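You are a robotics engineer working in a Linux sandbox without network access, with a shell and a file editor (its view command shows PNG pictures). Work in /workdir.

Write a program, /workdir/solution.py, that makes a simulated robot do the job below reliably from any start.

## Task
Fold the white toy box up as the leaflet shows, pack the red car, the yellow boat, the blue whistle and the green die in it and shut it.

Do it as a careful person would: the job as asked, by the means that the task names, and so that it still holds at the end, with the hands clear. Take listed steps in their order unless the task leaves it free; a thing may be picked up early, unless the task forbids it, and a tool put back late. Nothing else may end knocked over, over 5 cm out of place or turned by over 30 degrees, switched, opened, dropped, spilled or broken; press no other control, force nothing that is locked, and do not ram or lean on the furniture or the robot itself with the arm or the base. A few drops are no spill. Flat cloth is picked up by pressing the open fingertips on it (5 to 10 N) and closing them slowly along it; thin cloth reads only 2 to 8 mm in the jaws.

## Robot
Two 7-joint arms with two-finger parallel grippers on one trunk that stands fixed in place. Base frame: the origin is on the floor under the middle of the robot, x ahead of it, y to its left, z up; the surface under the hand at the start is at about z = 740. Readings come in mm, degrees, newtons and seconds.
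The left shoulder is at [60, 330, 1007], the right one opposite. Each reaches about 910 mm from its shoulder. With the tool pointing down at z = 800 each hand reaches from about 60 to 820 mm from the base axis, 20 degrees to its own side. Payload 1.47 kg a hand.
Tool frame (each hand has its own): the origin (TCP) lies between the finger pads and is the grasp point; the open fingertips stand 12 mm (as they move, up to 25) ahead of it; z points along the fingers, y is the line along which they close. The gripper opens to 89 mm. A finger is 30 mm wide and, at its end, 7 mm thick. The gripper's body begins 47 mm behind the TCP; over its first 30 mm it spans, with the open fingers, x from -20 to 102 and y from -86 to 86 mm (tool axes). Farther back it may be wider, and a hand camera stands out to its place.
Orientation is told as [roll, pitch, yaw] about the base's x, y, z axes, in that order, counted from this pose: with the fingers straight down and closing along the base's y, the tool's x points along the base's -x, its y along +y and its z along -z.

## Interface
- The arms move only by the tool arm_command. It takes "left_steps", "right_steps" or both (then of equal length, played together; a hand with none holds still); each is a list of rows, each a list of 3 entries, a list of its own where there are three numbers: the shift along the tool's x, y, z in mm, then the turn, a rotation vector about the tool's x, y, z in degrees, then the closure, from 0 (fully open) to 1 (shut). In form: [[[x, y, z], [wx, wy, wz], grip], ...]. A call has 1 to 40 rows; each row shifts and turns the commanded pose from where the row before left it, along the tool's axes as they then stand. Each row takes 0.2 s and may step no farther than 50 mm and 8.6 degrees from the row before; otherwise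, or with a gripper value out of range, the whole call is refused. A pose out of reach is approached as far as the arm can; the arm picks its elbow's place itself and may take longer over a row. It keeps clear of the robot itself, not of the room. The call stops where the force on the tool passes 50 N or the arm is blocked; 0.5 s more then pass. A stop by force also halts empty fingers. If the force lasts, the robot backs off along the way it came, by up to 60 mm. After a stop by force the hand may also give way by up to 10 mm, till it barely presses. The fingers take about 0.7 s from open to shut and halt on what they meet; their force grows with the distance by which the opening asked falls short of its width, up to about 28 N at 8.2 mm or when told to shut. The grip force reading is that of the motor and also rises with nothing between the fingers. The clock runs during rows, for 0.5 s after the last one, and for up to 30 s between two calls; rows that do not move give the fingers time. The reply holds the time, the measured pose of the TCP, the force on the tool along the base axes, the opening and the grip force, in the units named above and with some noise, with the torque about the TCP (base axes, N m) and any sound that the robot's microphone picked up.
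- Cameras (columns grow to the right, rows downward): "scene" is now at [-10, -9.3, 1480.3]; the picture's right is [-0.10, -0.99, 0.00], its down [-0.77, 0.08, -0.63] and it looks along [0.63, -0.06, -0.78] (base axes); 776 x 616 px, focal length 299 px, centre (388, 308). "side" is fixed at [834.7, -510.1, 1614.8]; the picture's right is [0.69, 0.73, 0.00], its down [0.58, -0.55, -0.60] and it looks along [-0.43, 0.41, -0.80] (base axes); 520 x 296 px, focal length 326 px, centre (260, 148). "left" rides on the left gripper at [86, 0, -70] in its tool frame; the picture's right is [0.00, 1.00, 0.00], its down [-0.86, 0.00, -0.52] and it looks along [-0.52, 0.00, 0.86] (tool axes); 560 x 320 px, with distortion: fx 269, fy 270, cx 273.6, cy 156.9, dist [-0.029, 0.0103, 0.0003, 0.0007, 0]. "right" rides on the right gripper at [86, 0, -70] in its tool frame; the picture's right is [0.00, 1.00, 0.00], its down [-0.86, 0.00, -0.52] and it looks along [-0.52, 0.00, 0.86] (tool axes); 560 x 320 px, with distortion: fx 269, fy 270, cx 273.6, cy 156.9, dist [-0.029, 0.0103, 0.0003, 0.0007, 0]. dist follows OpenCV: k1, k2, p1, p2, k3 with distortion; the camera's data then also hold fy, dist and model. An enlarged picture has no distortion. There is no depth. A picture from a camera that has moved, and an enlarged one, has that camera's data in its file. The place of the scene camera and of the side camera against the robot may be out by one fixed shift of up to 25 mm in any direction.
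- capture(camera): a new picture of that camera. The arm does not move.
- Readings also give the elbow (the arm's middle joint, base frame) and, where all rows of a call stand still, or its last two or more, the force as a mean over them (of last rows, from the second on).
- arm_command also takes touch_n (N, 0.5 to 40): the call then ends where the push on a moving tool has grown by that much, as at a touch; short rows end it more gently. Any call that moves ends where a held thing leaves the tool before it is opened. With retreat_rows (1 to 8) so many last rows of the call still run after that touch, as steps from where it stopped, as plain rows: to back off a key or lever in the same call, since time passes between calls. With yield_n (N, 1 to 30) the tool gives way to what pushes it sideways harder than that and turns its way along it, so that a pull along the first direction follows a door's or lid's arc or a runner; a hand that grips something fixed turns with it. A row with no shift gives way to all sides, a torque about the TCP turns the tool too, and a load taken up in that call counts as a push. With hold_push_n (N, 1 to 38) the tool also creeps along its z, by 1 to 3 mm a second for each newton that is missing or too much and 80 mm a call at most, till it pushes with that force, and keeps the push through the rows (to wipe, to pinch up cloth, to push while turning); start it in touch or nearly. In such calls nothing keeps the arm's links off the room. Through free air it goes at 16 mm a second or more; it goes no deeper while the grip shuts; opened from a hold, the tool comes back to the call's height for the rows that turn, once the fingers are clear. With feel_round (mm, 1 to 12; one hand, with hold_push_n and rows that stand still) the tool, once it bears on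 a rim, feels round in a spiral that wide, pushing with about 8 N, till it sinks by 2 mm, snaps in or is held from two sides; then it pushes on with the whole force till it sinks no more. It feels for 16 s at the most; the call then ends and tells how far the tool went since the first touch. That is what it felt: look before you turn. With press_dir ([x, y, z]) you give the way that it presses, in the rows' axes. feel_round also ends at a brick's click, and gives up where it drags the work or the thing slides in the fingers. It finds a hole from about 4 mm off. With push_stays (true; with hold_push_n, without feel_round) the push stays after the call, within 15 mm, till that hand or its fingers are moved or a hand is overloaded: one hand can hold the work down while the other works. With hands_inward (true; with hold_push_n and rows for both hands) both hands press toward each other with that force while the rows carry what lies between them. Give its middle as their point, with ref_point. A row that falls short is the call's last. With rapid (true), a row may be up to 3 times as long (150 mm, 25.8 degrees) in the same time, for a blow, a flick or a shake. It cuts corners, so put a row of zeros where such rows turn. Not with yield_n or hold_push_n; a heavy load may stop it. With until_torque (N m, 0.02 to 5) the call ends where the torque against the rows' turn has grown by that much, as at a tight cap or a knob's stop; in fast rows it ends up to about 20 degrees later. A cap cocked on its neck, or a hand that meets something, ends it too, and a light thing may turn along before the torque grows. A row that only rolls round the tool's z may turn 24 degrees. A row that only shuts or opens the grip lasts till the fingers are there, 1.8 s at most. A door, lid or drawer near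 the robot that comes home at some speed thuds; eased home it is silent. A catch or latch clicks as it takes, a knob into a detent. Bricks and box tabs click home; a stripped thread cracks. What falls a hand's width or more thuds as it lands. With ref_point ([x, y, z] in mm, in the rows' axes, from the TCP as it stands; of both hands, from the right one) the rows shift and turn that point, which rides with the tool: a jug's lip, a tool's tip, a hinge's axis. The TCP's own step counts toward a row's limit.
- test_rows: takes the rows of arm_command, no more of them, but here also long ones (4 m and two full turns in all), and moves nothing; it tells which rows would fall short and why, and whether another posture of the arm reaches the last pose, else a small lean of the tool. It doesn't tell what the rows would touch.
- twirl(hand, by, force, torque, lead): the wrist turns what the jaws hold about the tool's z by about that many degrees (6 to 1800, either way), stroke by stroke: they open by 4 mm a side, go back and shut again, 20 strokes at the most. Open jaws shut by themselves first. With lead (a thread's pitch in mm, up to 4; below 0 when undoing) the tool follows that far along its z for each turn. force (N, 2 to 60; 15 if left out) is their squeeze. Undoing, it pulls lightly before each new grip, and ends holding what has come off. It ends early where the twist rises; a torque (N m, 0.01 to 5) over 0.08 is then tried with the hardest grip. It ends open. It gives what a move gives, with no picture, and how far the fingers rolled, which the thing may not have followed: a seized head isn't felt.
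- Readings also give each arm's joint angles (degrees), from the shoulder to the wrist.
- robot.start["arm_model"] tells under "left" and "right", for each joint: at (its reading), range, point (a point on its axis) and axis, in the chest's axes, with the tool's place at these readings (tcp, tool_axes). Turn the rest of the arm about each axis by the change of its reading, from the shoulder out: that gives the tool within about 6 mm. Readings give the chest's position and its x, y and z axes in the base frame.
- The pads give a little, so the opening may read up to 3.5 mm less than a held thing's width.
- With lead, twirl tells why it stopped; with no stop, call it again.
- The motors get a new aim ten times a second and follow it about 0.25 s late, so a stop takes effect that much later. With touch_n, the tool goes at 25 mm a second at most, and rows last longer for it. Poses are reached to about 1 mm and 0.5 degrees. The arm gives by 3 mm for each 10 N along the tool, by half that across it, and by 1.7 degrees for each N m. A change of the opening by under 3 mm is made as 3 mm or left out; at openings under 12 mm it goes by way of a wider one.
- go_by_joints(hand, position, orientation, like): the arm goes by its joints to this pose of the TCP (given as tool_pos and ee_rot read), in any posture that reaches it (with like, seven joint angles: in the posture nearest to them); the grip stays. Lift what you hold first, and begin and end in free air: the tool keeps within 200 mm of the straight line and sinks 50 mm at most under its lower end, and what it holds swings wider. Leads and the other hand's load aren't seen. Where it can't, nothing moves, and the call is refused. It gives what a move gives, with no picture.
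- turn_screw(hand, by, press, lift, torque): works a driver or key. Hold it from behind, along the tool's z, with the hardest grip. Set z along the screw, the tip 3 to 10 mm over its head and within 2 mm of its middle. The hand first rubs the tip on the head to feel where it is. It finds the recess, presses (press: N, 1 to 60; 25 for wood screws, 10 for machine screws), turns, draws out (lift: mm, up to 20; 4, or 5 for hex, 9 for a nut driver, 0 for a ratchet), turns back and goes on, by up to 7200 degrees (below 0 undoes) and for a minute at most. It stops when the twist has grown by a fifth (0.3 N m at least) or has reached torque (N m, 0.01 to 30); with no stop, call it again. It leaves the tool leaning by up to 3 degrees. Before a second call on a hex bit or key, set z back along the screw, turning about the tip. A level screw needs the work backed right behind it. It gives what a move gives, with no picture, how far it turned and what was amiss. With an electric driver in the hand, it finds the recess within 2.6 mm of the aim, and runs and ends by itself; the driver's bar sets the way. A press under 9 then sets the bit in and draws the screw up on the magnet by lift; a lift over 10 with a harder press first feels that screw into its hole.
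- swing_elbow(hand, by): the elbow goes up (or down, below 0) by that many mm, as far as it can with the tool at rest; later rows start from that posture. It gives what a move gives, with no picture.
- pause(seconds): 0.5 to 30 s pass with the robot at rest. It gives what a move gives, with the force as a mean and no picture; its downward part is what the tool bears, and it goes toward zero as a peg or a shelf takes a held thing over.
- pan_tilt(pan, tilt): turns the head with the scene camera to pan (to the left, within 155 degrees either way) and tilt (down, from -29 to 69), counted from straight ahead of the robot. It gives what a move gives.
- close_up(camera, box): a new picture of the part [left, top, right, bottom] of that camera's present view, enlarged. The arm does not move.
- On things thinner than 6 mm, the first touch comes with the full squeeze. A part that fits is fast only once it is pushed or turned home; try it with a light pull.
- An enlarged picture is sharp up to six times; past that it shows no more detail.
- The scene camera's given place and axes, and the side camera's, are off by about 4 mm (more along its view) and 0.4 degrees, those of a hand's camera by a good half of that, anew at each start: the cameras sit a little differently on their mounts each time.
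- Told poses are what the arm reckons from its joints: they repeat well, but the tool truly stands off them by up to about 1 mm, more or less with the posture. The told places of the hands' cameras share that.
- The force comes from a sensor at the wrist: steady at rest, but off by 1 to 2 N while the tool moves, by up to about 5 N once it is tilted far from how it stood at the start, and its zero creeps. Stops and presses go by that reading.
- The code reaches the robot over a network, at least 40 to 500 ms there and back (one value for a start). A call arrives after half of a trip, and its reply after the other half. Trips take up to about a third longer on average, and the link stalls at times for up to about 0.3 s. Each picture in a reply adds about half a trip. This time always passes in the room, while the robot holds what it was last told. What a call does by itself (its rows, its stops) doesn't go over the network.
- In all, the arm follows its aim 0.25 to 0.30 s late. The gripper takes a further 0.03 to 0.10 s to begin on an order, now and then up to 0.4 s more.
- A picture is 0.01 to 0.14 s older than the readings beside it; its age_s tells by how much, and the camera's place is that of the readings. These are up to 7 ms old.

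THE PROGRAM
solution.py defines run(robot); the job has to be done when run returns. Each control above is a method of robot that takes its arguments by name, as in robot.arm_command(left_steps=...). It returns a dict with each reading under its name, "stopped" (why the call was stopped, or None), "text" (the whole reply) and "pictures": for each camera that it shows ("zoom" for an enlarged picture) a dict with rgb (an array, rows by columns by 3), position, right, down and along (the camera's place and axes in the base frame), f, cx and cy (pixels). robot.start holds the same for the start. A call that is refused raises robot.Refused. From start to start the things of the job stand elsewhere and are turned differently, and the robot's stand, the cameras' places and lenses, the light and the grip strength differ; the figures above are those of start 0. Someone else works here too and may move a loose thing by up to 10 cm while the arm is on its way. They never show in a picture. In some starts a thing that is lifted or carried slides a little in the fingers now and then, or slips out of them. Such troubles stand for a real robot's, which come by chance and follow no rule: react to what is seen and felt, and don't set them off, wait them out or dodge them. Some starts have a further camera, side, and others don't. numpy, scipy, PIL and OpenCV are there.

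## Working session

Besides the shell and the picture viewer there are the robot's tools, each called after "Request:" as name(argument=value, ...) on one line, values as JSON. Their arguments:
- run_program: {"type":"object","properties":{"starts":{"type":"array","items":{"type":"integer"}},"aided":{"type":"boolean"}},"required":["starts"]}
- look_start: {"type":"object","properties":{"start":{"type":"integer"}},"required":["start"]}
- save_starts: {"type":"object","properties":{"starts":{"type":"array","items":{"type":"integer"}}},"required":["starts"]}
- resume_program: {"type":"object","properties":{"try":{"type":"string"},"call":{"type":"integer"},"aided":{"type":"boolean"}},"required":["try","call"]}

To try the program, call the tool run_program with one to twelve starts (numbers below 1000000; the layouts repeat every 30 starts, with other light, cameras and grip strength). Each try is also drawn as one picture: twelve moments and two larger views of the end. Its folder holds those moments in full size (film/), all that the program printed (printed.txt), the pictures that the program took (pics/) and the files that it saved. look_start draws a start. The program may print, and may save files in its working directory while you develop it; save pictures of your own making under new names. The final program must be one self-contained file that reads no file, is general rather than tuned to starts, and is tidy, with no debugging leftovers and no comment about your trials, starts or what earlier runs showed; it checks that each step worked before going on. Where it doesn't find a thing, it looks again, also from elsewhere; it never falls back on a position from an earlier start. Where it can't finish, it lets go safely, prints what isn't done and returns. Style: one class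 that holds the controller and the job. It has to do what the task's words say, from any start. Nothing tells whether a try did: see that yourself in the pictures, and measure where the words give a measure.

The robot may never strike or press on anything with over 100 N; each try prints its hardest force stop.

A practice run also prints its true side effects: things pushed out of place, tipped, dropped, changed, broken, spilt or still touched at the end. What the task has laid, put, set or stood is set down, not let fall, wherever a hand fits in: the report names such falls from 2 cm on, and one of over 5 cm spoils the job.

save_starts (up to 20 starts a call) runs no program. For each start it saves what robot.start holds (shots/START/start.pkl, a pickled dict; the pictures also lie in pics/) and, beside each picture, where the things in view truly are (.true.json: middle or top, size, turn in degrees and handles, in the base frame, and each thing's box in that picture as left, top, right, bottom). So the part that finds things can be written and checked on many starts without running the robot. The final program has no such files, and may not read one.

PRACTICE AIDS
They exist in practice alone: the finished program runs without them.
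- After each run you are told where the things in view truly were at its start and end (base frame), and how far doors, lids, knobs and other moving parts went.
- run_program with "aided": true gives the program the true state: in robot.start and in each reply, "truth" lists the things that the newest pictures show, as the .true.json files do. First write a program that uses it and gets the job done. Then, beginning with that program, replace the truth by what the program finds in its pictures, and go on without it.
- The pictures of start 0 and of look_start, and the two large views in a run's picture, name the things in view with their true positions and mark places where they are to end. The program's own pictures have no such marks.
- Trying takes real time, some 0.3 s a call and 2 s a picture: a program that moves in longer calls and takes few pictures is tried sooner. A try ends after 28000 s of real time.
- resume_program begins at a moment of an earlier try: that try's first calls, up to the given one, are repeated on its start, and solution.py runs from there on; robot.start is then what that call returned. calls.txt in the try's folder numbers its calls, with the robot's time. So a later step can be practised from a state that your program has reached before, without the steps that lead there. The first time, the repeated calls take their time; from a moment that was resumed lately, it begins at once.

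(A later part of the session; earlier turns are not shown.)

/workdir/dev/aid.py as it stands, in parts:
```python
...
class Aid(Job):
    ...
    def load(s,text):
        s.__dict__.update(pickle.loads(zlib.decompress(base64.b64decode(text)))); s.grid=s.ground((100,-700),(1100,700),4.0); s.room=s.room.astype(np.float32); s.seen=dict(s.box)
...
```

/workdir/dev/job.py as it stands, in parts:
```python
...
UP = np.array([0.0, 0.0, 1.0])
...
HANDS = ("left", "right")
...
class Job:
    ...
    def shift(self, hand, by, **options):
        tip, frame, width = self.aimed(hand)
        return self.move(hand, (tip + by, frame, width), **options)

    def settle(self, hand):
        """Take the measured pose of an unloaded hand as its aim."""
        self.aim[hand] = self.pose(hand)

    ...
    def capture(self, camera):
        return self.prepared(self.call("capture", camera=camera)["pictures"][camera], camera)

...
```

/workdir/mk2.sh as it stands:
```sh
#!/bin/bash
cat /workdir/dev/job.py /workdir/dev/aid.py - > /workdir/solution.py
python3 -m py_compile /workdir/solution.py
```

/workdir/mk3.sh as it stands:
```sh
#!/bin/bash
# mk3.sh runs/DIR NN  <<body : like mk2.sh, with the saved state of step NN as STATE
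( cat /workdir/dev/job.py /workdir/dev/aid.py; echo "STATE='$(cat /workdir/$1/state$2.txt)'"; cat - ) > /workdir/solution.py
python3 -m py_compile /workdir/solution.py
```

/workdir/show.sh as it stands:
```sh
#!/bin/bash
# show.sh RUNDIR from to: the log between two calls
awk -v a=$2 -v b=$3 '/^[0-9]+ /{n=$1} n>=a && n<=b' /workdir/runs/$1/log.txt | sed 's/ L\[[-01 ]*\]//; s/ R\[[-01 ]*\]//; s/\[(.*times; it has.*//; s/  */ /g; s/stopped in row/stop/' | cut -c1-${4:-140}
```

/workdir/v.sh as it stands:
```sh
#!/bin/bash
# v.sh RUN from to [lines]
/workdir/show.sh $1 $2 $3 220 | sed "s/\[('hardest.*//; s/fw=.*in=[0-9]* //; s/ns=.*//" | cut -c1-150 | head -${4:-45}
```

View /tmp/a.png

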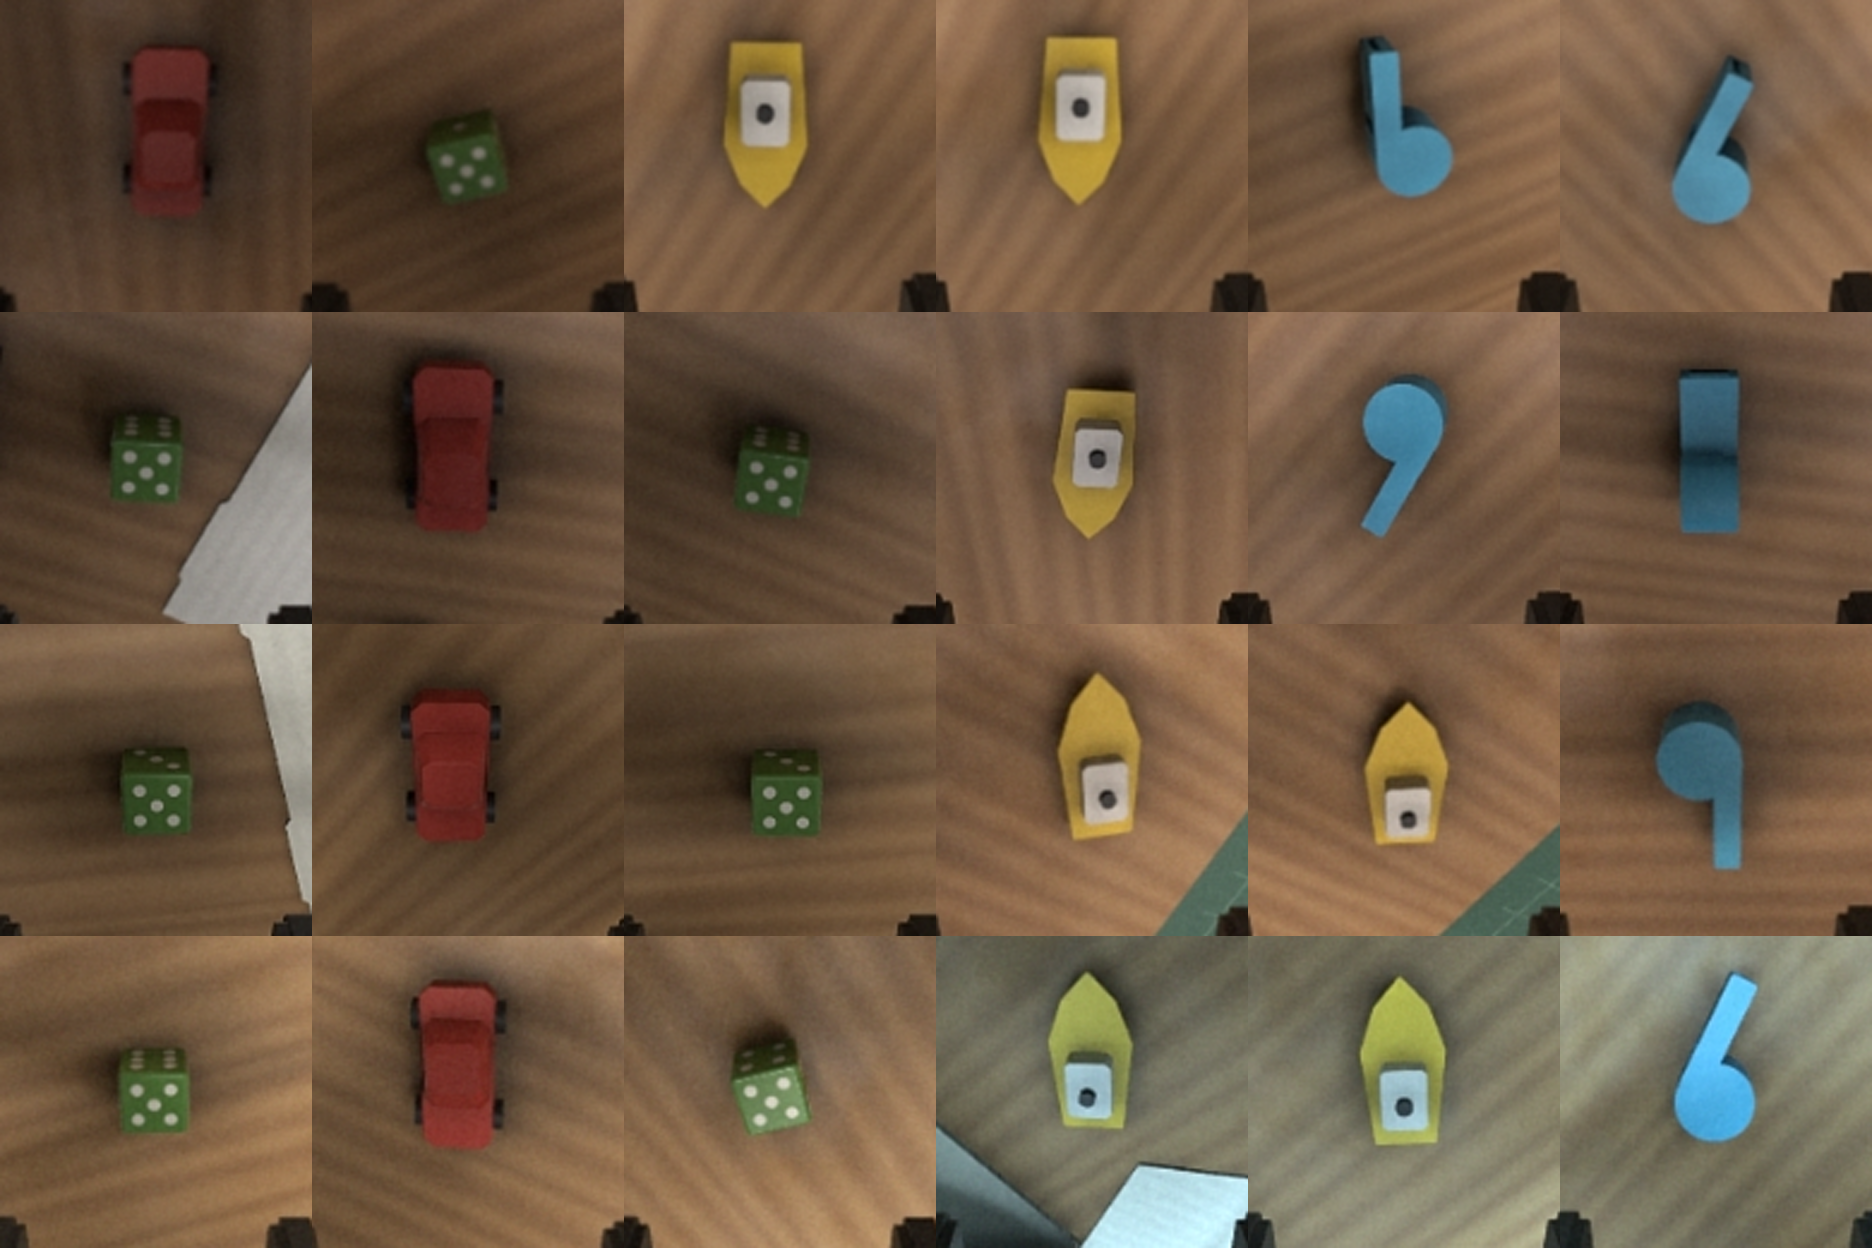

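```bash
cd /workdir && ./mk3.sh runs/073_start42 13 <<'EOF'
def body(j):
    j.load(STATE)
    for h in HANDS: j.settle(h)
    j.width['right']=0.0
    j.capture('right')
    j.shift('right',68*UP,speed=150); j.capture('right')
    for k in range(7):
        j.shift('right',np.array([0,35.,0]),speed=150); j.capture('right'); print(j.state['right_gripper_width'],j.state['right_gripper_force'])
EOF
./v.sh 073_start16 500 552 70
```

```text
505 874s go_by_joints l[ -0.2 -78. 227. ] w0.0 e318 
506 876s l[ -0.8 -78.8 55.9] w0.0 e288 
507 878s l[ -0.8 -78.7 50.7] w0.0 e288 L[0 0 8] 
508 878s l[ -0.7 -78.6 50.5] w0.0 e288 L[-2 1 15] 
509 881s go_by_joints r[ -0.9 105.1 227.3] w44.0 e304 L[-2 1 15] lid=55 box[517 62 741] 179/0 
510 883s r[ 0.9 105.9 73. ] w44.0 e293 L[-2 1 15] Rbe=90 bw=82 Lbe=89 
511 887s r[ 1.5 -23.8 140.2] w44.0 e240 L[-2 1 15] lid=58 flap=16 
512 888s l[ -0.5 -78.9 71.4] w0.0 e292 
513 890s l[ -0.2 -121.1 86.8] w0.0 e316 
514 893s r[ 1.2 0.3 87. ] w44.0 e238 lid=73 bw=86 flap=18 Lw=90 
515 896s l[ -0.3 -69.3 61.8] w0.0 e300 lid=74 flap=2 box[516 55 741] 179/0 
516 897s r[ 1. -4. 75.8] w44.0 e225 lid=80 bw=87 flap=-25 
517 900s l[ 0.3 -148.4 114.2] w0.0 e318 flap=2 
518 901s l[ 0.5 -148.3 227.7] w0.0 e330 
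519 904s go_by_joints l[-118.8 -249.5 280. ] w0.0 e334 
520 906s r[ 1. -40.1 56.9] w44.0 e186 lid=88 
521 907s r[ 1.6 -40.6 55. ] w44.8 e186 R[-2 -2 11] flap=-24 box[517 55 741] 179/0 
522 922s pause R[-1 -2 7] lid=93 flap=-53 box[517 56 741] 179/0 
523 924s r[ 0.9 -39.6 72.7] w44.0 e189 lid=85 flap=-7 
524 930s pause 
525 931s r[ -0.1 -39. 227.6] w44.0 e200 lid=60 
526 935s go_by_joints r[-113.3 378.2 279.1] w44.0 e335 
 SEE 527 scene 0.81 [517. 57.5 269.4] err[0. 1.5 0.4] bw=83 lid=61 flap=82 
528 941s go_by_joints l[ 0.1 -78.2 217.3] w0.0 e317 
529 943s l[ -0.6 -78.1 55.7] w0.0 e311 flap=2 box[516 29 741] 180/0 
530 944s l[ -2. -79.3 45. ] w0.0 e311 
531 945s l[ -4.3 -80.2 38.8] w0.0 e311 
532 946s l[ -6.5 -81.3 33.1] w0.0 e311 
Trying again: the finger finds nothing to press on
533 947s l[ -5.5 -81.2 32.4] w11.9 e311 
534 948s l[ -5.5 -101.3 88.9] w11.9 e317 
535 950s l[ -6.6 -100.7 217.3] w11.9 e320 
536 952s go_by_joints l[-119.7 -254.8 280.3] w11.9 e334 
 SEE 537 scene 0.48 [516.6 49.6 269.7] err[ 0.6 20.6 -0.3] bw=60 lid=81 flap=82 
 SEE 537 scene 0.50 [516.5 30.5 269.8] err[ 0.5 1.5 -0.2] bw=103 lid=35 flap=82 
 SEE 537 scene 0.77 [516.3 30.4 269.6] err[ 0.3 1.4 -0.4] bw=83 lid=61 flap=82 
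 SEE 539 scene 0.77 [516.3 30.4 269.7] err[ 0.3 1.4 -0.3] bw=83 lid=61 flap=82 
 SEE 539 scene 0.77 [516.3 30.4 269.7] err[ 0.3 1.4 -0.3] bw=83 lid=61 flap=82 
 SEE 539 scene 0.77 [516.3 30.4 269.7] err[ 0.3 1.4 -0.3] bw=83 lid=61 flap=82 
 SEE 541 scene 0.77 [516.3 30.4 269.7] err[ 0.3 1.4 -0.3] bw=83 lid=61 flap=82 
 SEE 541 scene 0.77 [516.3 30.4 269.6] err[ 0.3 1.4 -0.4] bw=83 lid=61 flap=82 
 SEE 541 scene 0.77 [516.3 30.4 269.7] err[ 0.3 1.4 -0.3] bw=83 lid=61 flap=82 
542 987s go_by_joints l[ 0.5 -78. 218. ] w11.9 e314 
543 989s l[ -0.6 -78.4 55.6] w0.0 e306 lid=88 flap=11 box[515 -6 741] 180/0 
544 990s l[ -2.7 -80. 44.5] w0.0 e306 lid=90 flap=15 
545 991s l[ -4.8 -79.7 38.4] w0.0 e306 lid=89 flap=25 
546 992s l[ -6.7 -81. 32. ] w0.0 e306 lid=58 flap=10 
Trying again: the finger finds nothing to press on
547 993s l[ -6.7 -80.9 31.5] w11.9 e306 flap=9 
548 995s l[ -6.5 -101.6 87.8] w11.9 e313 
549 997s l[ -6.8 -100.9 216.8] w11.9 e316 
550 1000s go_by_joints l[-118. -282.4 279.9] w11.9 e333 bw=83 
 SEE 551 scene 0.32 [514.5 26.2 269.7] err[-0.5 32.2 -0.3] bw=89 lid=30 flap=82 
 SEE 551 scene 0.53 [515.5 4.5 270. ] err[ 0.5 10.5 -0. ] bw=72 lid=69 flap=82 
 SEE 551 scene 0.75 [515. -4.9 270.1] err[-0. 1.1 0.1] bw=83 lid=59 flap=82 
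 SEE 553 scene 0.75 [514.9 -4.7 270.1] err[-0.1 1.3 0.1] bw=83 lid=59 flap=82 
 SEE 553 scene 0.75 [514.9 -4.7 270.1] err[-0.1 1.3 0.1] bw=83 lid=59 flap=82 
 SEE 553 scene 0.75 [514.9 -4.7 270.1] err[-0.1 1.3 0.1] bw=83 lid=59 flap=82 
 SEE 555 scene 0.75 [515. -4.8 270.1] err[-0. 1.2 0.1] bw=83 lid=59 flap=82 
 SEE 555 scene 0.75 [515. -4.8 270.1] err[-0. 1.2 0.1] bw=83 lid=59 flap=82 
 SEE 555 scene 0.75 [515. -4.8 270.1] err[-0. 1.2 0.1] bw=83 lid=59 flap=82 
Could not shut the lid: the lid is not shut
STEP 16 at call 555, 1000s: shut the lid
 SEE 556 scene 0.75 [514.9 -4.7 270. ] err[-0.1 1.3 0. ] bw=83 lid=59 flap=82 
 SEE 556 scene 0.75 [514.9 -4.7 270. ] err[-0.1 1.3 0. ] bw=83 lid=59 flap=82 
 SEE 556 scene 0.75 [514.9 -4.7 270. ] err[-0.1 1.3 0. ] bw=83 lid=59 flap=82 
 SEE 558 scene 0.75 [515. -4.8 270. ] err[0. 1.2 0. ] bw=83 lid=59 flap=82 
 SEE 558 scene 0.75 [515. -4.8 270. ] err[-0. 1.2 0. ] bw=83 lid=59 flap=82 
 SEE 558 scene 0.75 [515. -4.8 270. ] err[-0. 1.2 0. ] bw=83 lid=59 flap=82 
 SEE 560 scene 0.75 [515. -4.8 270. ] err[0. 1.2 0. ] bw=83 lid=59 flap=82 
```

Request:
resume_program(try="073_start42", call=441, aided=true)

```text
start 42: the program ran to its end; ended at 746 s after 17 calls; force stops 0; side effects: toy whistle is still touched; picture: runs/074_start42/film.png
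truly, at the start (base frame, mm): white toy box middle [553.0, 47.0, 741.0], turned -171.0 degrees; red car middle [541.0, 370.0, 749.0], turned 126.0 degrees; white toy box inside top [553.0, 46.0, 742.0], turned -171.0 degrees; yellow boat middle [698.0, -386.0, 750.0], turned 34.0 degrees; blue whistle middle [650.0, -324.0, 748.0], turned 177.0 degrees; green die middle [518.0, 260.0, 750.0], turned 82.0 degrees; white toy box right lid wing middle [481.0, -163.0, 741.0], turned to 0.0 degrees (shut 90.0, open 0.0); white toy box right front ear middle [428.0, 128.0, 741.0], turned to -0.0 degrees (shut 90.0, open 0.0); white toy box right back ear middle [458.0, -66.0, 741.0], turned to 0.0 degrees (shut 90.0, open 0.0); white toy box inner wall middle [530.0, 200.0, 741.0], turned to -0.0 degrees (shut 90.0, open 0.0); white toy box wall top middle [534.0, 172.0, 741.0], turned to -0.0 degrees (shut 90.0, open 0.0); white toy box lid middle [582.0, -144.0, 741.0], turned to 0.0 degrees (shut 90.0, open 0.0); white toy box front wall middle [538.0, 144.0, 741.0], turned to -0.0 degrees (shut 90.0, open 0.0); white toy box lid flap middle [596.0, -233.0, 741.0], turned to 0.0 degrees (shut 90.0, open 0.0); white toy box right side middle [442.0, 30.0, 741.0], turned to -0.0 degrees (shut 90.0, open 0.0); white toy box back wall middle [568.0, -50.0, 741.0], turned to -0.0 degrees (shut 90.0, open 0.0)
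truly, at the end (base frame, mm): white toy box middle [515.0, 52.0, 741.0], turned -179.0 degrees; red car middle [547.0, 75.0, 751.0], turned 90.0 degrees; white toy box inside top [515.0, 50.0, 742.0], turned -179.0 degrees; yellow boat middle [483.0, 71.0, 752.0], turned -95.0 degrees; blue whistle middle [650.0, -81.0, 816.0], turned 176.0 degrees; green die middle [620.0, 332.0, 750.0], turned 81.0 degrees; white toy box left lid wing middle [599.0, -110.0, 828.0], turned to 90.9 degrees (shut 90.0, open 0.0); white toy box left back ear middle [574.0, -18.0, 766.0], turned to 87.9 degrees (shut 90.0, open 0.0); white toy box lid middle [517.0, -120.0, 809.0], turned to -0.7 degrees (shut 90.0, open 0.0); white toy box left side middle [601.0, 53.0, 767.0], turned to 90.6 degrees (shut 90.0, open 0.0); white toy box back wall middle [516.0, -42.0, 756.0], turned to 35.0 degrees (shut 90.0, open 0.0); white toy box lid flap middle [518.0, -167.0, 868.0], turned to 81.0 degrees (shut 90.0, open 0.0); white toy box right back ear middle [458.0, -20.0, 767.0], turned to 86.7 degrees (shut 90.0, open 0.0); white toy box right lid wing middle [435.0, -112.0, 828.0], turned to 91.0 degrees (shut 90.0, open 0.0); white toy box left front ear middle [571.0, 122.0, 766.0], turned to 89.6 degrees (shut 90.0, open 0.0); white toy box wall top middle [515.0, 122.0, 793.0], turned to 94.5 degrees (shut 90.0, open 0.0)
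truly, parts that move: white toy box right lid wing turns from 90 (shut) to 0 (open) degrees: 0 at the start, -0.1 to 153.5 on the way, 91 at the end; white toy box right front ear turns from 90 (shut) to 0 (open) degrees: -0 at the start, -25.5 to 152 on the way, 89.6 at the end; white toy box right back ear turns from 90 (shut) to 0 (open) degrees: 0 at the start, -25.5 to 153.7 on the way, 86.7 at the end; white toy box inner wall turns from 90 (shut) to 0 (open) degrees: -0 at the start, -0 to 133.8 on the way, 84.7 at the end; white toy box wall top turns from 90 (shut) to 0 (open) degrees: -0 at the start, -2.9 to 95.5 on the way, 94.5 at the end; white toy box lid turns from 90 (shut) to 0 (open) degrees: 0 at the start, -0.7 to 2.6 on the way, -0.7 at the end; white toy box front wall turns from 90 (shut) to 0 (open) degrees: -0 at the start, -0.1 to 90.8 on the way, 89.5 at the end; white toy box lid flap turns from 90 (shut) to 0 (open) degrees: 0 at the start, 0 to 138.6 on the way, 81 at the end
24.0 27.9
ANGLES Rs=89.8 Ls=90.6 top=94.5 bw=35.0 lid=-0.7 flap=81.0 Lw=90.9 Rw=91.0 Lfe=89.6 Lbe=87.9 Rbe=86.7
```

```bash
cd /workdir && ./v.sh 073_start16 470 510 70
```

```text
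478 774s go_by_joints l[ -0.1 -77.9 234.1] w32.1 e316 
479 776s l[ 0.3 -78.2 56.2] w0.0 e296 
480 778s l[ -0.2 -78.9 50.5] w0.0 e295 L[0 0 9] 
481 778s l[ -0.2 -78.8 50.3] w0.0 e296 L[-2 1 16] 
482 781s go_by_joints r[ -0.6 280.6 234.5] w38.1 e332 L[-2 1 15] 
483 783s r[ 0.2 280.6 35.8] w44.0 e305 L[-2 1 16] 
484 790s r[ 0.7 -24.8 140.3] w44.0 e225 L[-2 1 15] lid=50 box[516 48 741] 179/0 
485 792s l[ -0.3 -78. 71. ] w0.0 e298 
486 793s l[ 0.3 -123.1 86.7] w0.0 e322 
487 796s r[ 0.2 0. 87.2] w44.0 e221 lid=70 bw=90 box[516 37 741] 180/0 
488 799s l[ -0.1 -70.3 61.4] w0.0 e308 flap=87 
489 800s r[-0.1 -5.1 74.5] w44.0 e208 lid=78 flap=78 box[516 38 741] 180/0 
490 803s l[ -0.3 -149. 114.6] w0.0 e321 
491 805s l[ -0.3 -147.8 234.3] w0.0 e327 
492 808s go_by_joints l[-118.6 -262.1 279.5] w0.0 e335 
493 810s r[ 0.5 -40.7 58.3] w44.0 e172 R[-1 -2 5] lid=87 flap=30 box[516 61 741] 179/0 
494 811s r[ 1.5 -41.5 55.5] w44.8 e171 R[-2 -3 13] lid=89 flap=1 box[516 62 741] 179/0 
495 826s pause R[-2 -3 13] flap=-9 box[517 62 741] 179/0 
496 828s r[ -0.2 -40.1 71.3] w44.0 e175 lid=82 flap=13 
497 834s pause 
498 836s r[ -0.1 -39.7 233.7] w44.0 e194 lid=56 box[516 62 741] 179/0 
499 839s go_by_joints r[-112.2 364.8 280.3] w44.0 e335 
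 SEE 500 scene 0.76 [516.3 63.6 269.5] err[0.3 1.6 0.5] bw=82 lid=57 flap=82 
 SEE 500 scene 0.76 [516.3 63.6 269.5] err[0.3 1.6 0.5] bw=82 lid=57 flap=82 
 SEE 500 scene 0.76 [516.3 63.6 269.5] err[0.3 1.6 0.5] bw=82 lid=57 flap=82 
 SEE 502 scene 0.20 [586.8 110.6 240.9] err[ 70.8 48.6 -28.1] bw=91 lid=84 flap=82 
 SEE 502 scene 0.20 [579.3 111.8 241.4] err[ 63.3 49.8 -27.6] bw=89 lid=78 flap=82 
 SEE 502 scene 0.20 [581.4 113.6 240.7] err[ 65.4 51.6 -28.3] bw=89 lid=79 flap=82 
 SEE 504 scene 0.20 [584.7 114.1 238.8] err[ 68.7 52.1 -30.2] bw=91 lid=79 flap=82 
 SEE 504 scene 0.22 [584.1 113.5 239. ] err[ 68.1 51.5 -30. ] bw=92 lid=78 flap=82 
 SEE 504 scene 0.21 [584.1 113.7 239.1] err[ 68.1 51.7 -29.9] bw=92 lid=78 flap=82 
505 874s go_by_joints l[ -0.2 -78. 227. ] w0.0 e318 
506 876s l[ -0.8 -78.8 55.9] w0.0 e288 
507 878s l[ -0.8 -78.7 50.7] w0.0 e288 L[0 0 8] 
508 878s l[ -0.7 -78.6 50.5] w0.0 e288 L[-2 1 15] 
509 881s go_by_joints r[ -0.9 105.1 227.3] w44.0 e304 L[-2 1 15] lid=55 box[517 62 741] 179/0 
510 883s r[ 0.9 105.9 73. ] w44.0 e293 L[-2 1 15] Rbe=90 bw=82 Lbe=89 
```

```bash
cd /workdir && ./v.sh 073_start18 470 538 90 | grep -v TOY
```

```text
475 877s go_by_joints l[ -0. -77.9 235.5] w32.0 e320 
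476 880s l[ 0.2 -77.5 55.6] w0.0 e274 
477 881s l[ 0.6 -77.6 51. ] w0.0 e273 L[-1 0 9] 
478 882s l[ 0.7 -77.6 50.9] w0.0 e273 L[-2 0 14] 
479 886s go_by_joints r[ -0.1 280. 234.8] w35.6 e332 L[-2 0 14] 
480 888s r[ -0.9 280.8 36.5] w43.6 e305 L[-2 0 14] 
481 895s r[ -0.7 -23.8 140.8] w43.6 e226 L[-1 0 14] lid=49 
482 897s l[ -0. -77.4 70.9] w0.0 e279 
483 898s l[ 0.4 -122.5 86.1] w0.0 e304 
484 902s r[-0.5 0.2 86.8] w43.6 e221 lid=70 bw=90 box[511 39 741] 179/0 
485 905s l[ 0.5 -69.9 61.2] w0.0 e285 flap=90 
486 906s r[ 0.5 -1.2 84.1] w43.6 e215 R[ 2 -1 1] flap=86 lid=73 bw=90 box[512 40 741] 179/0 stop 4 (right hand): the force on the tool changed by as m
Trying again: the flap does not go in
487 907s l[ 0.8 -70.5 61.6] w11.5 e286 R[ 1 -1 2] flap=85 box[512 39 741] 179/0 
488 909s l[ 0.4 -105. 110.6] w11.9 e307 flap=82 lid=74 
489 910s r[-0.5 -0.2 83.1] w43.6 e214 
490 911s r[ -0.5 7.9 142.6] w43.6 e231 lid=55 bw=82 
491 913s r[ -1.2 8.1 235.8] w43.6 e244 R[ 2 0 -1] lid=40 
492 916s go_by_joints r[-115.1 363.4 280.3] w43.6 e335 Rbe=90 Lbe=89 
493 918s l[ 0.5 -104.2 235. ] w11.9 e330 
494 920s go_by_joints l[-109.6 -264.4 279.8] w11.9 e334 
 SEE 495 scene 0.93 [511.2 40.4 269.7] err[-0.8 1.4 0.7] bw=44 lid=42 flap=81 
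496 926s go_by_joints l[ 0.3 -77.7 268.6] w11.9 e320 
497 929s l[ 0.6 -78.5 55.3] w0.0 e274 bw=46 
498 930s l[ -0.3 -78.2 50.8] w0.0 e274 L[-1 0 9] 
499 932s l[ -0.2 -78.1 50.7] w0.0 e274 L[-2 0 14] 
500 934s go_by_joints r[ 0.4 163.5 267.8] w43.6 e321 L[-2 0 14] 
501 937s r[ -1.1 163.1 59.2] w43.6 e276 L[-2 0 14] 
502 941s r[ 0.8 -25.3 140.8] w43.6 e219 L[-2 0 14] R[2 0 0] lid=57 
503 943s l[ -0.4 -78.1 70.2] w0.0 e279 
504 944s l[ 0.1 -122.4 87.2] w0.0 e305 
505 948s r[ 0.1 -0.2 86.9] w43.6 e213 lid=74 bw=86 box[511 33 741] 180/0 
506 951s l[ 0.1 -70.2 61.6] w0.0 e286 flap=91 
507 952s r[ 0.5 -1.2 85.2] w43.6 e208 bw=88 box[512 33 741] 180/0 stop 4 (right hand): the force on the tool changed by as muc 
Trying again: the flap does not go in
508 953s l[ 0.7 -70.9 61.6] w11.5 e287 L[1 2 0] R[ 1 -1 2] flap=90 
509 955s l[ 0.3 -104.2 110.6] w11.9 e306 R[ 1 -1 3] 
510 956s r[ 0.5 -1. 85. ] w43.9 e206 R[ 1 -1 2] 
511 957s r[ -0.2 8.2 143.4] w43.6 e225 flap=82 lid=54 bw=82 box[511 34 741] 180/0 
512 959s r[ -0.1 8.9 267.3] w43.6 e243 lid=42 
513 962s go_by_joints r[-109.5 354.4 279.7] w43.6 e335 
514 964s l[ 0.1 -104. 267.7] w11.9 e330 
515 966s go_by_joints l[-113. -272.6 280. ] w11.9 e334 
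 SEE 516 scene 0.94 [510.9 34.4 269.7] err[-0.1 0.4 -0.3] bw=46 lid=43 flap=81 
517 973s go_by_joints l[ -0.7 -77.8 267.4] w11.9 e318 
518 975s l[ 0.3 -78. 55.8] w0.0 e273 bw=47 
519 977s l[ -0.2 -78. 51. ] w0.0 e272 L[-1 0 9] R[2 0 0] 
520 978s l[ -0.3 -77.9 51. ] w0.0 e273 L[-1 0 12] 
521 980s go_by_joints r[ -0.2 160.8 267.7] w43.6 e322 L[-1 0 12] 
522 983s r[ -0.1 160.7 59.9] w43.6 e277 L[-1 0 12] 
523 987s r[ 0.3 -24.6 140.4] w43.6 e223 L[ 0 0 12] lid=57 box[511 33 741] 180/0 
524 989s l[ -0.5 -77.6 71. ] w0.0 e278 
525 990s l[ -0. -121.8 86.8] w0.0 e304 
526 993s r[ 0.2 -0.5 86.1] w43.6 e216 lid=73 bw=86 box[511 32 741] 180/0 
527 996s l[ 0.8 -70. 61.9] w0.0 e285 flap=96 box[512 30 741] 180/0 
528 998s r[-0.1 -4.4 75.3] w43.6 e203 flap=94 lid=80 box[512 29 741] 179/0 
529 1001s l[ 0.6 -148.3 114.5] w0.0 e311 
530 1002s l[ -0.1 -147.9 267.4] w0.0 e333 
531 1005s go_by_joints l[-112.6 -278.7 279.7] w0.0 e335 
532 1007s r[ -0.1 -40.9 55.8] w43.6 e167 flap=91 lid=89 box[512 40 741] 180/0 
533 1009s r[ 0.1 -41.3 50.1] w43.6 e166 R[0 0 4] flap=88 lid=92 
534 1024s pause R[0 0 4] 
535 1027s r[ -0.1 -40.9 72.5] w43.6 e171 box[511 40 741] 180/0 
536 1032s pause 
537 1034s r[ 0.4 -39.5 268.4] w43.6 e197 
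538 1038s go_by_joints r[-109.7 348.5 279.6] w43.6 e334 
 SEE 539 scene 0.99 [510.4 40.4 269.7] err[-0.6 0.4 -0.3] bw=87 lid=92 flap=81 
The box is folded, packed and shut.
ANGLES Rs=89.9 Ls=89.2 fw=89.5 top=89.9 in=89.3 bw=86.9 lid=92.3 flap=87.5 Lw=91.3 Rw=91.4 Lfe=89.6 Rfe=89.6 Lbe=89.0 Rbe=89.6
```

```bash
cd /workdir && grep "^STEP" runs/073_start40/log.txt | head -8; awk '/^STEP 5/{f=1} f' runs/073_start40/log.txt | sed "s/\[('hardest.*//" | cut -c1-210 | sed -n 28,110p
```

```text
STEP 0 at call 0, 0s: find the blank and the toys
STEP 1 at call 50, 71s: fold up the near side
STEP 2 at call 147, 215s: fold up the far side
STEP 3 at call 178, 275s: fold in the front ears
STEP 4 at call 203, 333s: fold in the back ears
STEP 5 at call 228, 393s: fold and lock the front wall
STEP 5 at call 290, 509s: fold and lock the front wall
STEP 5 at call 423, 804s: fold and lock the front wall
255 440s l[  -0.2 -195.3   19. ] w0.0 e308 L[0 0 0] R[-3 -2 36] fw=-0 top=1 in=74   
256 441s l[  -0.7 -195.1  141.9] w0.0 e320 L[0 0 0] R[-3 -1 36]    
257 444s go_by_joints l[   0.2 -129.7  141.4] w0.0 e309 L[0 0 0] R[-2 -1 36]    
258 446s l[  -0.1 -130.9   26.2] w43.9 e296 L[0 1 0] R[-3 -2 36]    
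259 448s l[   0.1 -127.    26.7] w1.9 e295 L[ 1 -2  2] R[-3 -2 36] in=87   
260 452s l[  0.4 -72.5  83.3] w1.9 e289 L[-2  2  6] R[-2 -1 36] fw=87 top=-3 in=6   
261 458s pause L[-1  2  4] R[-2 -1 36]    
262 459s l[   0.3 -100.2   74.4] w1.9 e295 L[-1  2  3] R[-2 -2 36] fw=58 top=-1 in=33   
263 461s l[   0.3 -100.1   75.2] w40.1 e295 L[0 1 0] R[-2 -1 36] fw=48   
264 462s l[  -0.1 -100.6  117.4] w40.1 e300 L[-1  0  0] R[-2 -1 36]    
265 463s l[  -0.3 -100.7  156.5] w40.1 e305 L[0 1 0] R[-2 -1 36]    
266 464s go_by_joints l[  20.1 -167.1  155.5] w40.1 e314 L[0 0 0] R[-2 -1 36]    
267 466s l[  19.9 -167.3   72.6] w40.1 e307 L[0 0 0] R[-3 -1 36]    
268 470s l[ 20.3 -56.9  48.4] w37.2 e299 L[-2  2  6] R[-3 -1 36] Rfe=93 fw=91 top=7 Ls=82 Lfe=92 in=87 box[505  48 741] -179/0  
269 471s l[ 20.3 -58.   42.5] w37.2 e290 L[0 2 4] R[-2 -1 35] Rfe=91 top=8 Ls=83 Lfe=90 in=101   
270 473s l[ 21.3 -56.   38.7] w33.6 e279 L[-1  1  6] R[-3 -1 36] Rs=84 top=12 in=107   
271 474s l[ 21.7 -56.1  34.8] w33.6 e269 L[0 0 8] R[-2 -1 36] top=15 Ls=84 in=111   
272 474s l[ 22.1 -55.5  29.6] w30.5 e258 L[-1 -1 10] R[-2 -1 35] Rs=85 top=22 in=114   
273 477s l[ 19.7 -57.9  17.6] w26.9 e256 L[0 0 2] R[-1 -2  4] Rfe=90 Rs=87 fw=90 top=31 Ls=87 Lfe=90 in=119 box[504  48 741] -179/0 stopped in row 1 (left hand): the held thing left the tool; the comman 
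274 478s l[ 19.9 -60.3  17.3] w26.4 e256 L[-1 -2  1] R[0 0 3] in=120 box[505  49 741] -179/0  
275 479s r[ 0.9 47.9 16. ] w0.0 e254 L[0 1 1] R[0 0 0]  box[505  52 741] -179/0  
276 481s r[  0.7  48.1 156.3] w0.0 e283 L[0 0 0] R[1 0 0] top=30 box[505  51 741] -179/0  
277 482s go_by_joints r[-107.7  363.7  280.5] w0.0 e335 L[0 0 1] R[0 0 0]  box[505  51 741] -180/0  
278 484s l[ 21.2 -63.2  16.1] w18.7 e256 L[-1 -1  2] R[0 0 0] top=33 in=127 box[505  50 741] -180/0  
279 485s l[ 20.3 -68.9  15.7] w7.9 e258 L[0 0 0] R[0 0 0] Rs=88 top=49 Ls=88 box[504  50 741] -180/0  
280 487s l[ 24.5 -68.3  31.4] w12.7 e89 L[0 0 0] R[0 0 0] top=43 box[512  53 744] 180/2 stopped in row 6 (left hand): the held thing left the tool; the comman 
281 489s l[ 25.2 -69.4  32.1] w12.7 e87 L[0 0 0] R[0 0 0]  box[513  54 744] 180/2  
282 490s l[ 25.9 -70.2  23.1] w12.5 e81 L[0 1 4] R[0 0 0]  box[513  54 741] 180/0  
283 494s l[ 25.3 -70.1  17.9] w6.5 e78 L[-2  2 12] R[0 0 0] top=56 in=124 box[513  51 741] -180/0  
284 498s l[ 25.2 -70.2  14.5] w6.7 e80 L[-7  3 35] R[0 0 0] Rs=89 top=90 bw=-1 Ls=89 in=90 box[513  50 742] -180/1  [('heard', 'click, click')]
285 500s l[ 25.5 -68.3  14.1] w22.3 e82 L[-4  2 30] R[0 0 0] Rfe=91 bw=-0 Lfe=91 in=90 box[513  50 741] -180/0  
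286 501s l[ 24.  -70.   51.3] w22.3 e102 L[0 0 0] R[0 0 0] Rfe=90 Lfe=90 box[512  49 741] -180/0  
287 503s l[ 24.6 -70.  126.9] w22.3 e173 L[0 0 0] R[0 0 0]    
Could not fold and lock the front wall: go_by_joints was refused: it found no way there; nothing moved
288 504s l[ 25.  -69.4 127. ] w22.3 e173 L[0 0 0] R[0 0 0]    
289 505s l[-18.1 -69.2 168.7] w22.3 e229 L[0 0 0] R[0 0 0]    
290 509s go_by_joints l[-101.6 -263.6  280.5] w22.3 e335 L[0 0 0] R[0 0 0]    
STEP 5 at call 290, 509s: fold and lock the front wall
  SEE 291 scene 0.92 [512.6  51.7 270.1] err[0.6 2.7 0.1] fw=90 top=93 in=90 ns=90 nfe=90 nbe=90 fs=90 ffe=90 fbe=90
292 513s go_by_joints r[  0.1  48.6 139.9] w0.0 e275 L[0 0 0] R[0 0 0]    
293 516s r[-0.7 47.8  8.2] w0.0 e248 L[0 0 0] R[0 0 0]    
294 518s r[-1.  47.8  1.9] w0.0 e247 L[0 0 0] R[-4 -2 29]  box[513  49 741] -180/0  
295 519s r[-1.  47.8  1.8] w0.0 e248 L[0 0 0] R[-3 -1 34]    
  SEE 296 scene 0.86 [512.8  51.6 270.1] err[-0.2  2.6  0.1] fw=90 top=93 in=90 ns=91 nfe=90 nbe=90 fs=90 ffe=90 fbe=90
297 522s go_by_joints l[  20.3 -166.8  155.5] w22.3 e314 L[0 0 0] R[-4 -1 35]    
298 524s l[  19.1 -167.6   72. ] w40.3 e309 L[0 0 0] R[-4 -1 35]    
299 528s l[ 20.6 -57.7  45.6] w37.2 e309 L[0 0 0] R[-3 -1 34]    
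300 529s l[ 20.5 -57.9  40. ] w37.2 e298 L[0 0 0] R[-4 -1 35]    
301 530s l[ 20.  -57.7  34.3] w33.1 e286 L[0 0 0] R[-3 -1 34]    
302 531s l[ 20.1 -59.1  28.5] w33.1 e276 L[0 0 0] R[-4 -1 35]    
303 533s l[ 20.2 -59.6  22.1] w30.5 e264 L[0 1 0] R[-3 -1 34]    
304 534s l[ 19.7 -61.4  17.3] w26.4 e264 L[0 0 0] R[-3 -1 34]    
305 536s r[-0.8 47.4 23.4] w0.0 e249 L[0 0 0] R[0 0 0]  box[512  48 741] -180/0  
306 538s r[ -0.4  48.6 155.5] w0.0 e278 L[0 0 0] R[0 0 0]    
307 540s go_by_joints r[-112.7  364.2  280.4] w0.0 e334 L[-1  0  0] R[0 0 0]    
308 542s l[ 19.6 -64.4  15.8] w19.7 e265 L[0 0 0] R[0 0 0]    
309 544s l[ 19.6 -68.8  16.4] w13.7 e266 L[0 0 0] R[0 0 0]    
310 545s l[ 23.8 -68.8  33.1] w13.7 e81 L[0 0 0] R[0 0 0] top=89 box[512  51 741] -180/0  
311 547s l[ 24.7 -69.7  21.3] w13.7 e73 L[0 0 0] R[0 0 0]    
312 551s l[ 25.5 -68.8  16.1] w6.5 e69 L[-1  0 12] R[0 0 0] in=92 box[512  50 741] -180/0  
313 554s l[ 25.1 -68.9  14. ] w6.5 e73 L[-6  1 34] R[0 0 0] top=91 bw=-1 in=90 box[513  50 742] -180/1  
314 558s l[ 25.1 -68.   13.3] w8.4 e76 L[-6  0 38] R[0 0 0] Rfe=90 Lfe=90 in=89   
315 562s l[ 25.7 -69.3  15.4] w15.6 e72 L[ 1 -1  4] R[0 0 0] Rfe=90 Lfe=90 box[513  50 741] -180/0  
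316 565s l[ 23.8 -69.7  15.5] w6.5 e73 L[0 0 0] R[0 0 0] top=90 in=90 box[512  51 741] -180/0  
317 569s l[ 25.  -69.5  14.9] w6.5 e73 L[-5  0 21] R[0 0 0]  box[512  50 741] -179/0  
318 573s l[ 24.6 -69.3  13.2] w6.5 e78 L[-6  0 38] R[0 0 0] top=92 in=89 box[513  50 742] -180/1  
319 576s l[ 24.9 -68.5  12.8] w8.9 e78 L[-5  0 39] R[0 0 0]  box[513  50 741] -180/0  
320 579s l[ 25.2 -68.6  13.2] w22.1 e78 L[-3  0 30] R[0 0 0]    
321 580s l[ 23.7 -70.   50.6] w22.1 e97 L[0 0 0] R[0 0 0] top=91 box[512  50 741] -180/0  
322 581s l[ 25.2 -69.3 127. ] w22.1 e174 L[0 0 0] R[0 0 0]    
323 584s go_by_joints l[-112.8 -262.   280.5] w22.1 e334 L[0 0 0] R[0 0 0]    
  SEE 324 scene 0.93 [512.8  53.  270.4] err[0.8 3.  0.4] fw=90 top=90 in=90 ns=90 nfe=90 nbe=90 fs=90 ffe=90 fbe=90
325 588s go_by_joints r[  0.4  48.3 140.3] w0.0 e274 L[0 0 0] R[0 0 0]    
326 590s r[-0.5 47.7  7.6] w0.0 e246 L[0 0 0] R[0 0 0]    
327 592s r[-0.4 48.7  1.7] w0.0 e248 L[0 0 0] R[-2 -1 28] bw=0   
328 593s r[-0.4 48.7  1.7] w0.0 e249 L[0 0 0] R[-4 -1 36]    
  SEE 329 scene 0.86 [512.6  53.  270.4] err[0.6 3.  0.4] fw=90 top=90 in=90 ns=91 nfe=90 nbe=90 fs=90 ffe=90 fbe=90
330 596s go_by_joints l[  19.2 -166.5  155.8] w22.1 e313 L[-1  0  0] R[-5 -3 38]    
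331 597s l[  19.9 -166.9   71.8] w40.1 e305 L[0 1 0] R[-4 -1 36]  box[513  51 741] -180/0  
332 602s l[ 20.9 -57.5  45.6] w36.7 e299 L[0 0 0] R[-4 -1 36]    
333 602s l[ 21.3 -58.4  40.4] w36.7 e289 L[0 0 0] R[-4 -1 36]    
334 604s l[ 21.  -57.9  35.8] w32.9 e277 L[0 0 0] R[-4 -1 36]    
335 605s l[ 21.  -58.6  29.2] w32.9 e267 L[0 0 0] R[-4 -1 37]    
```

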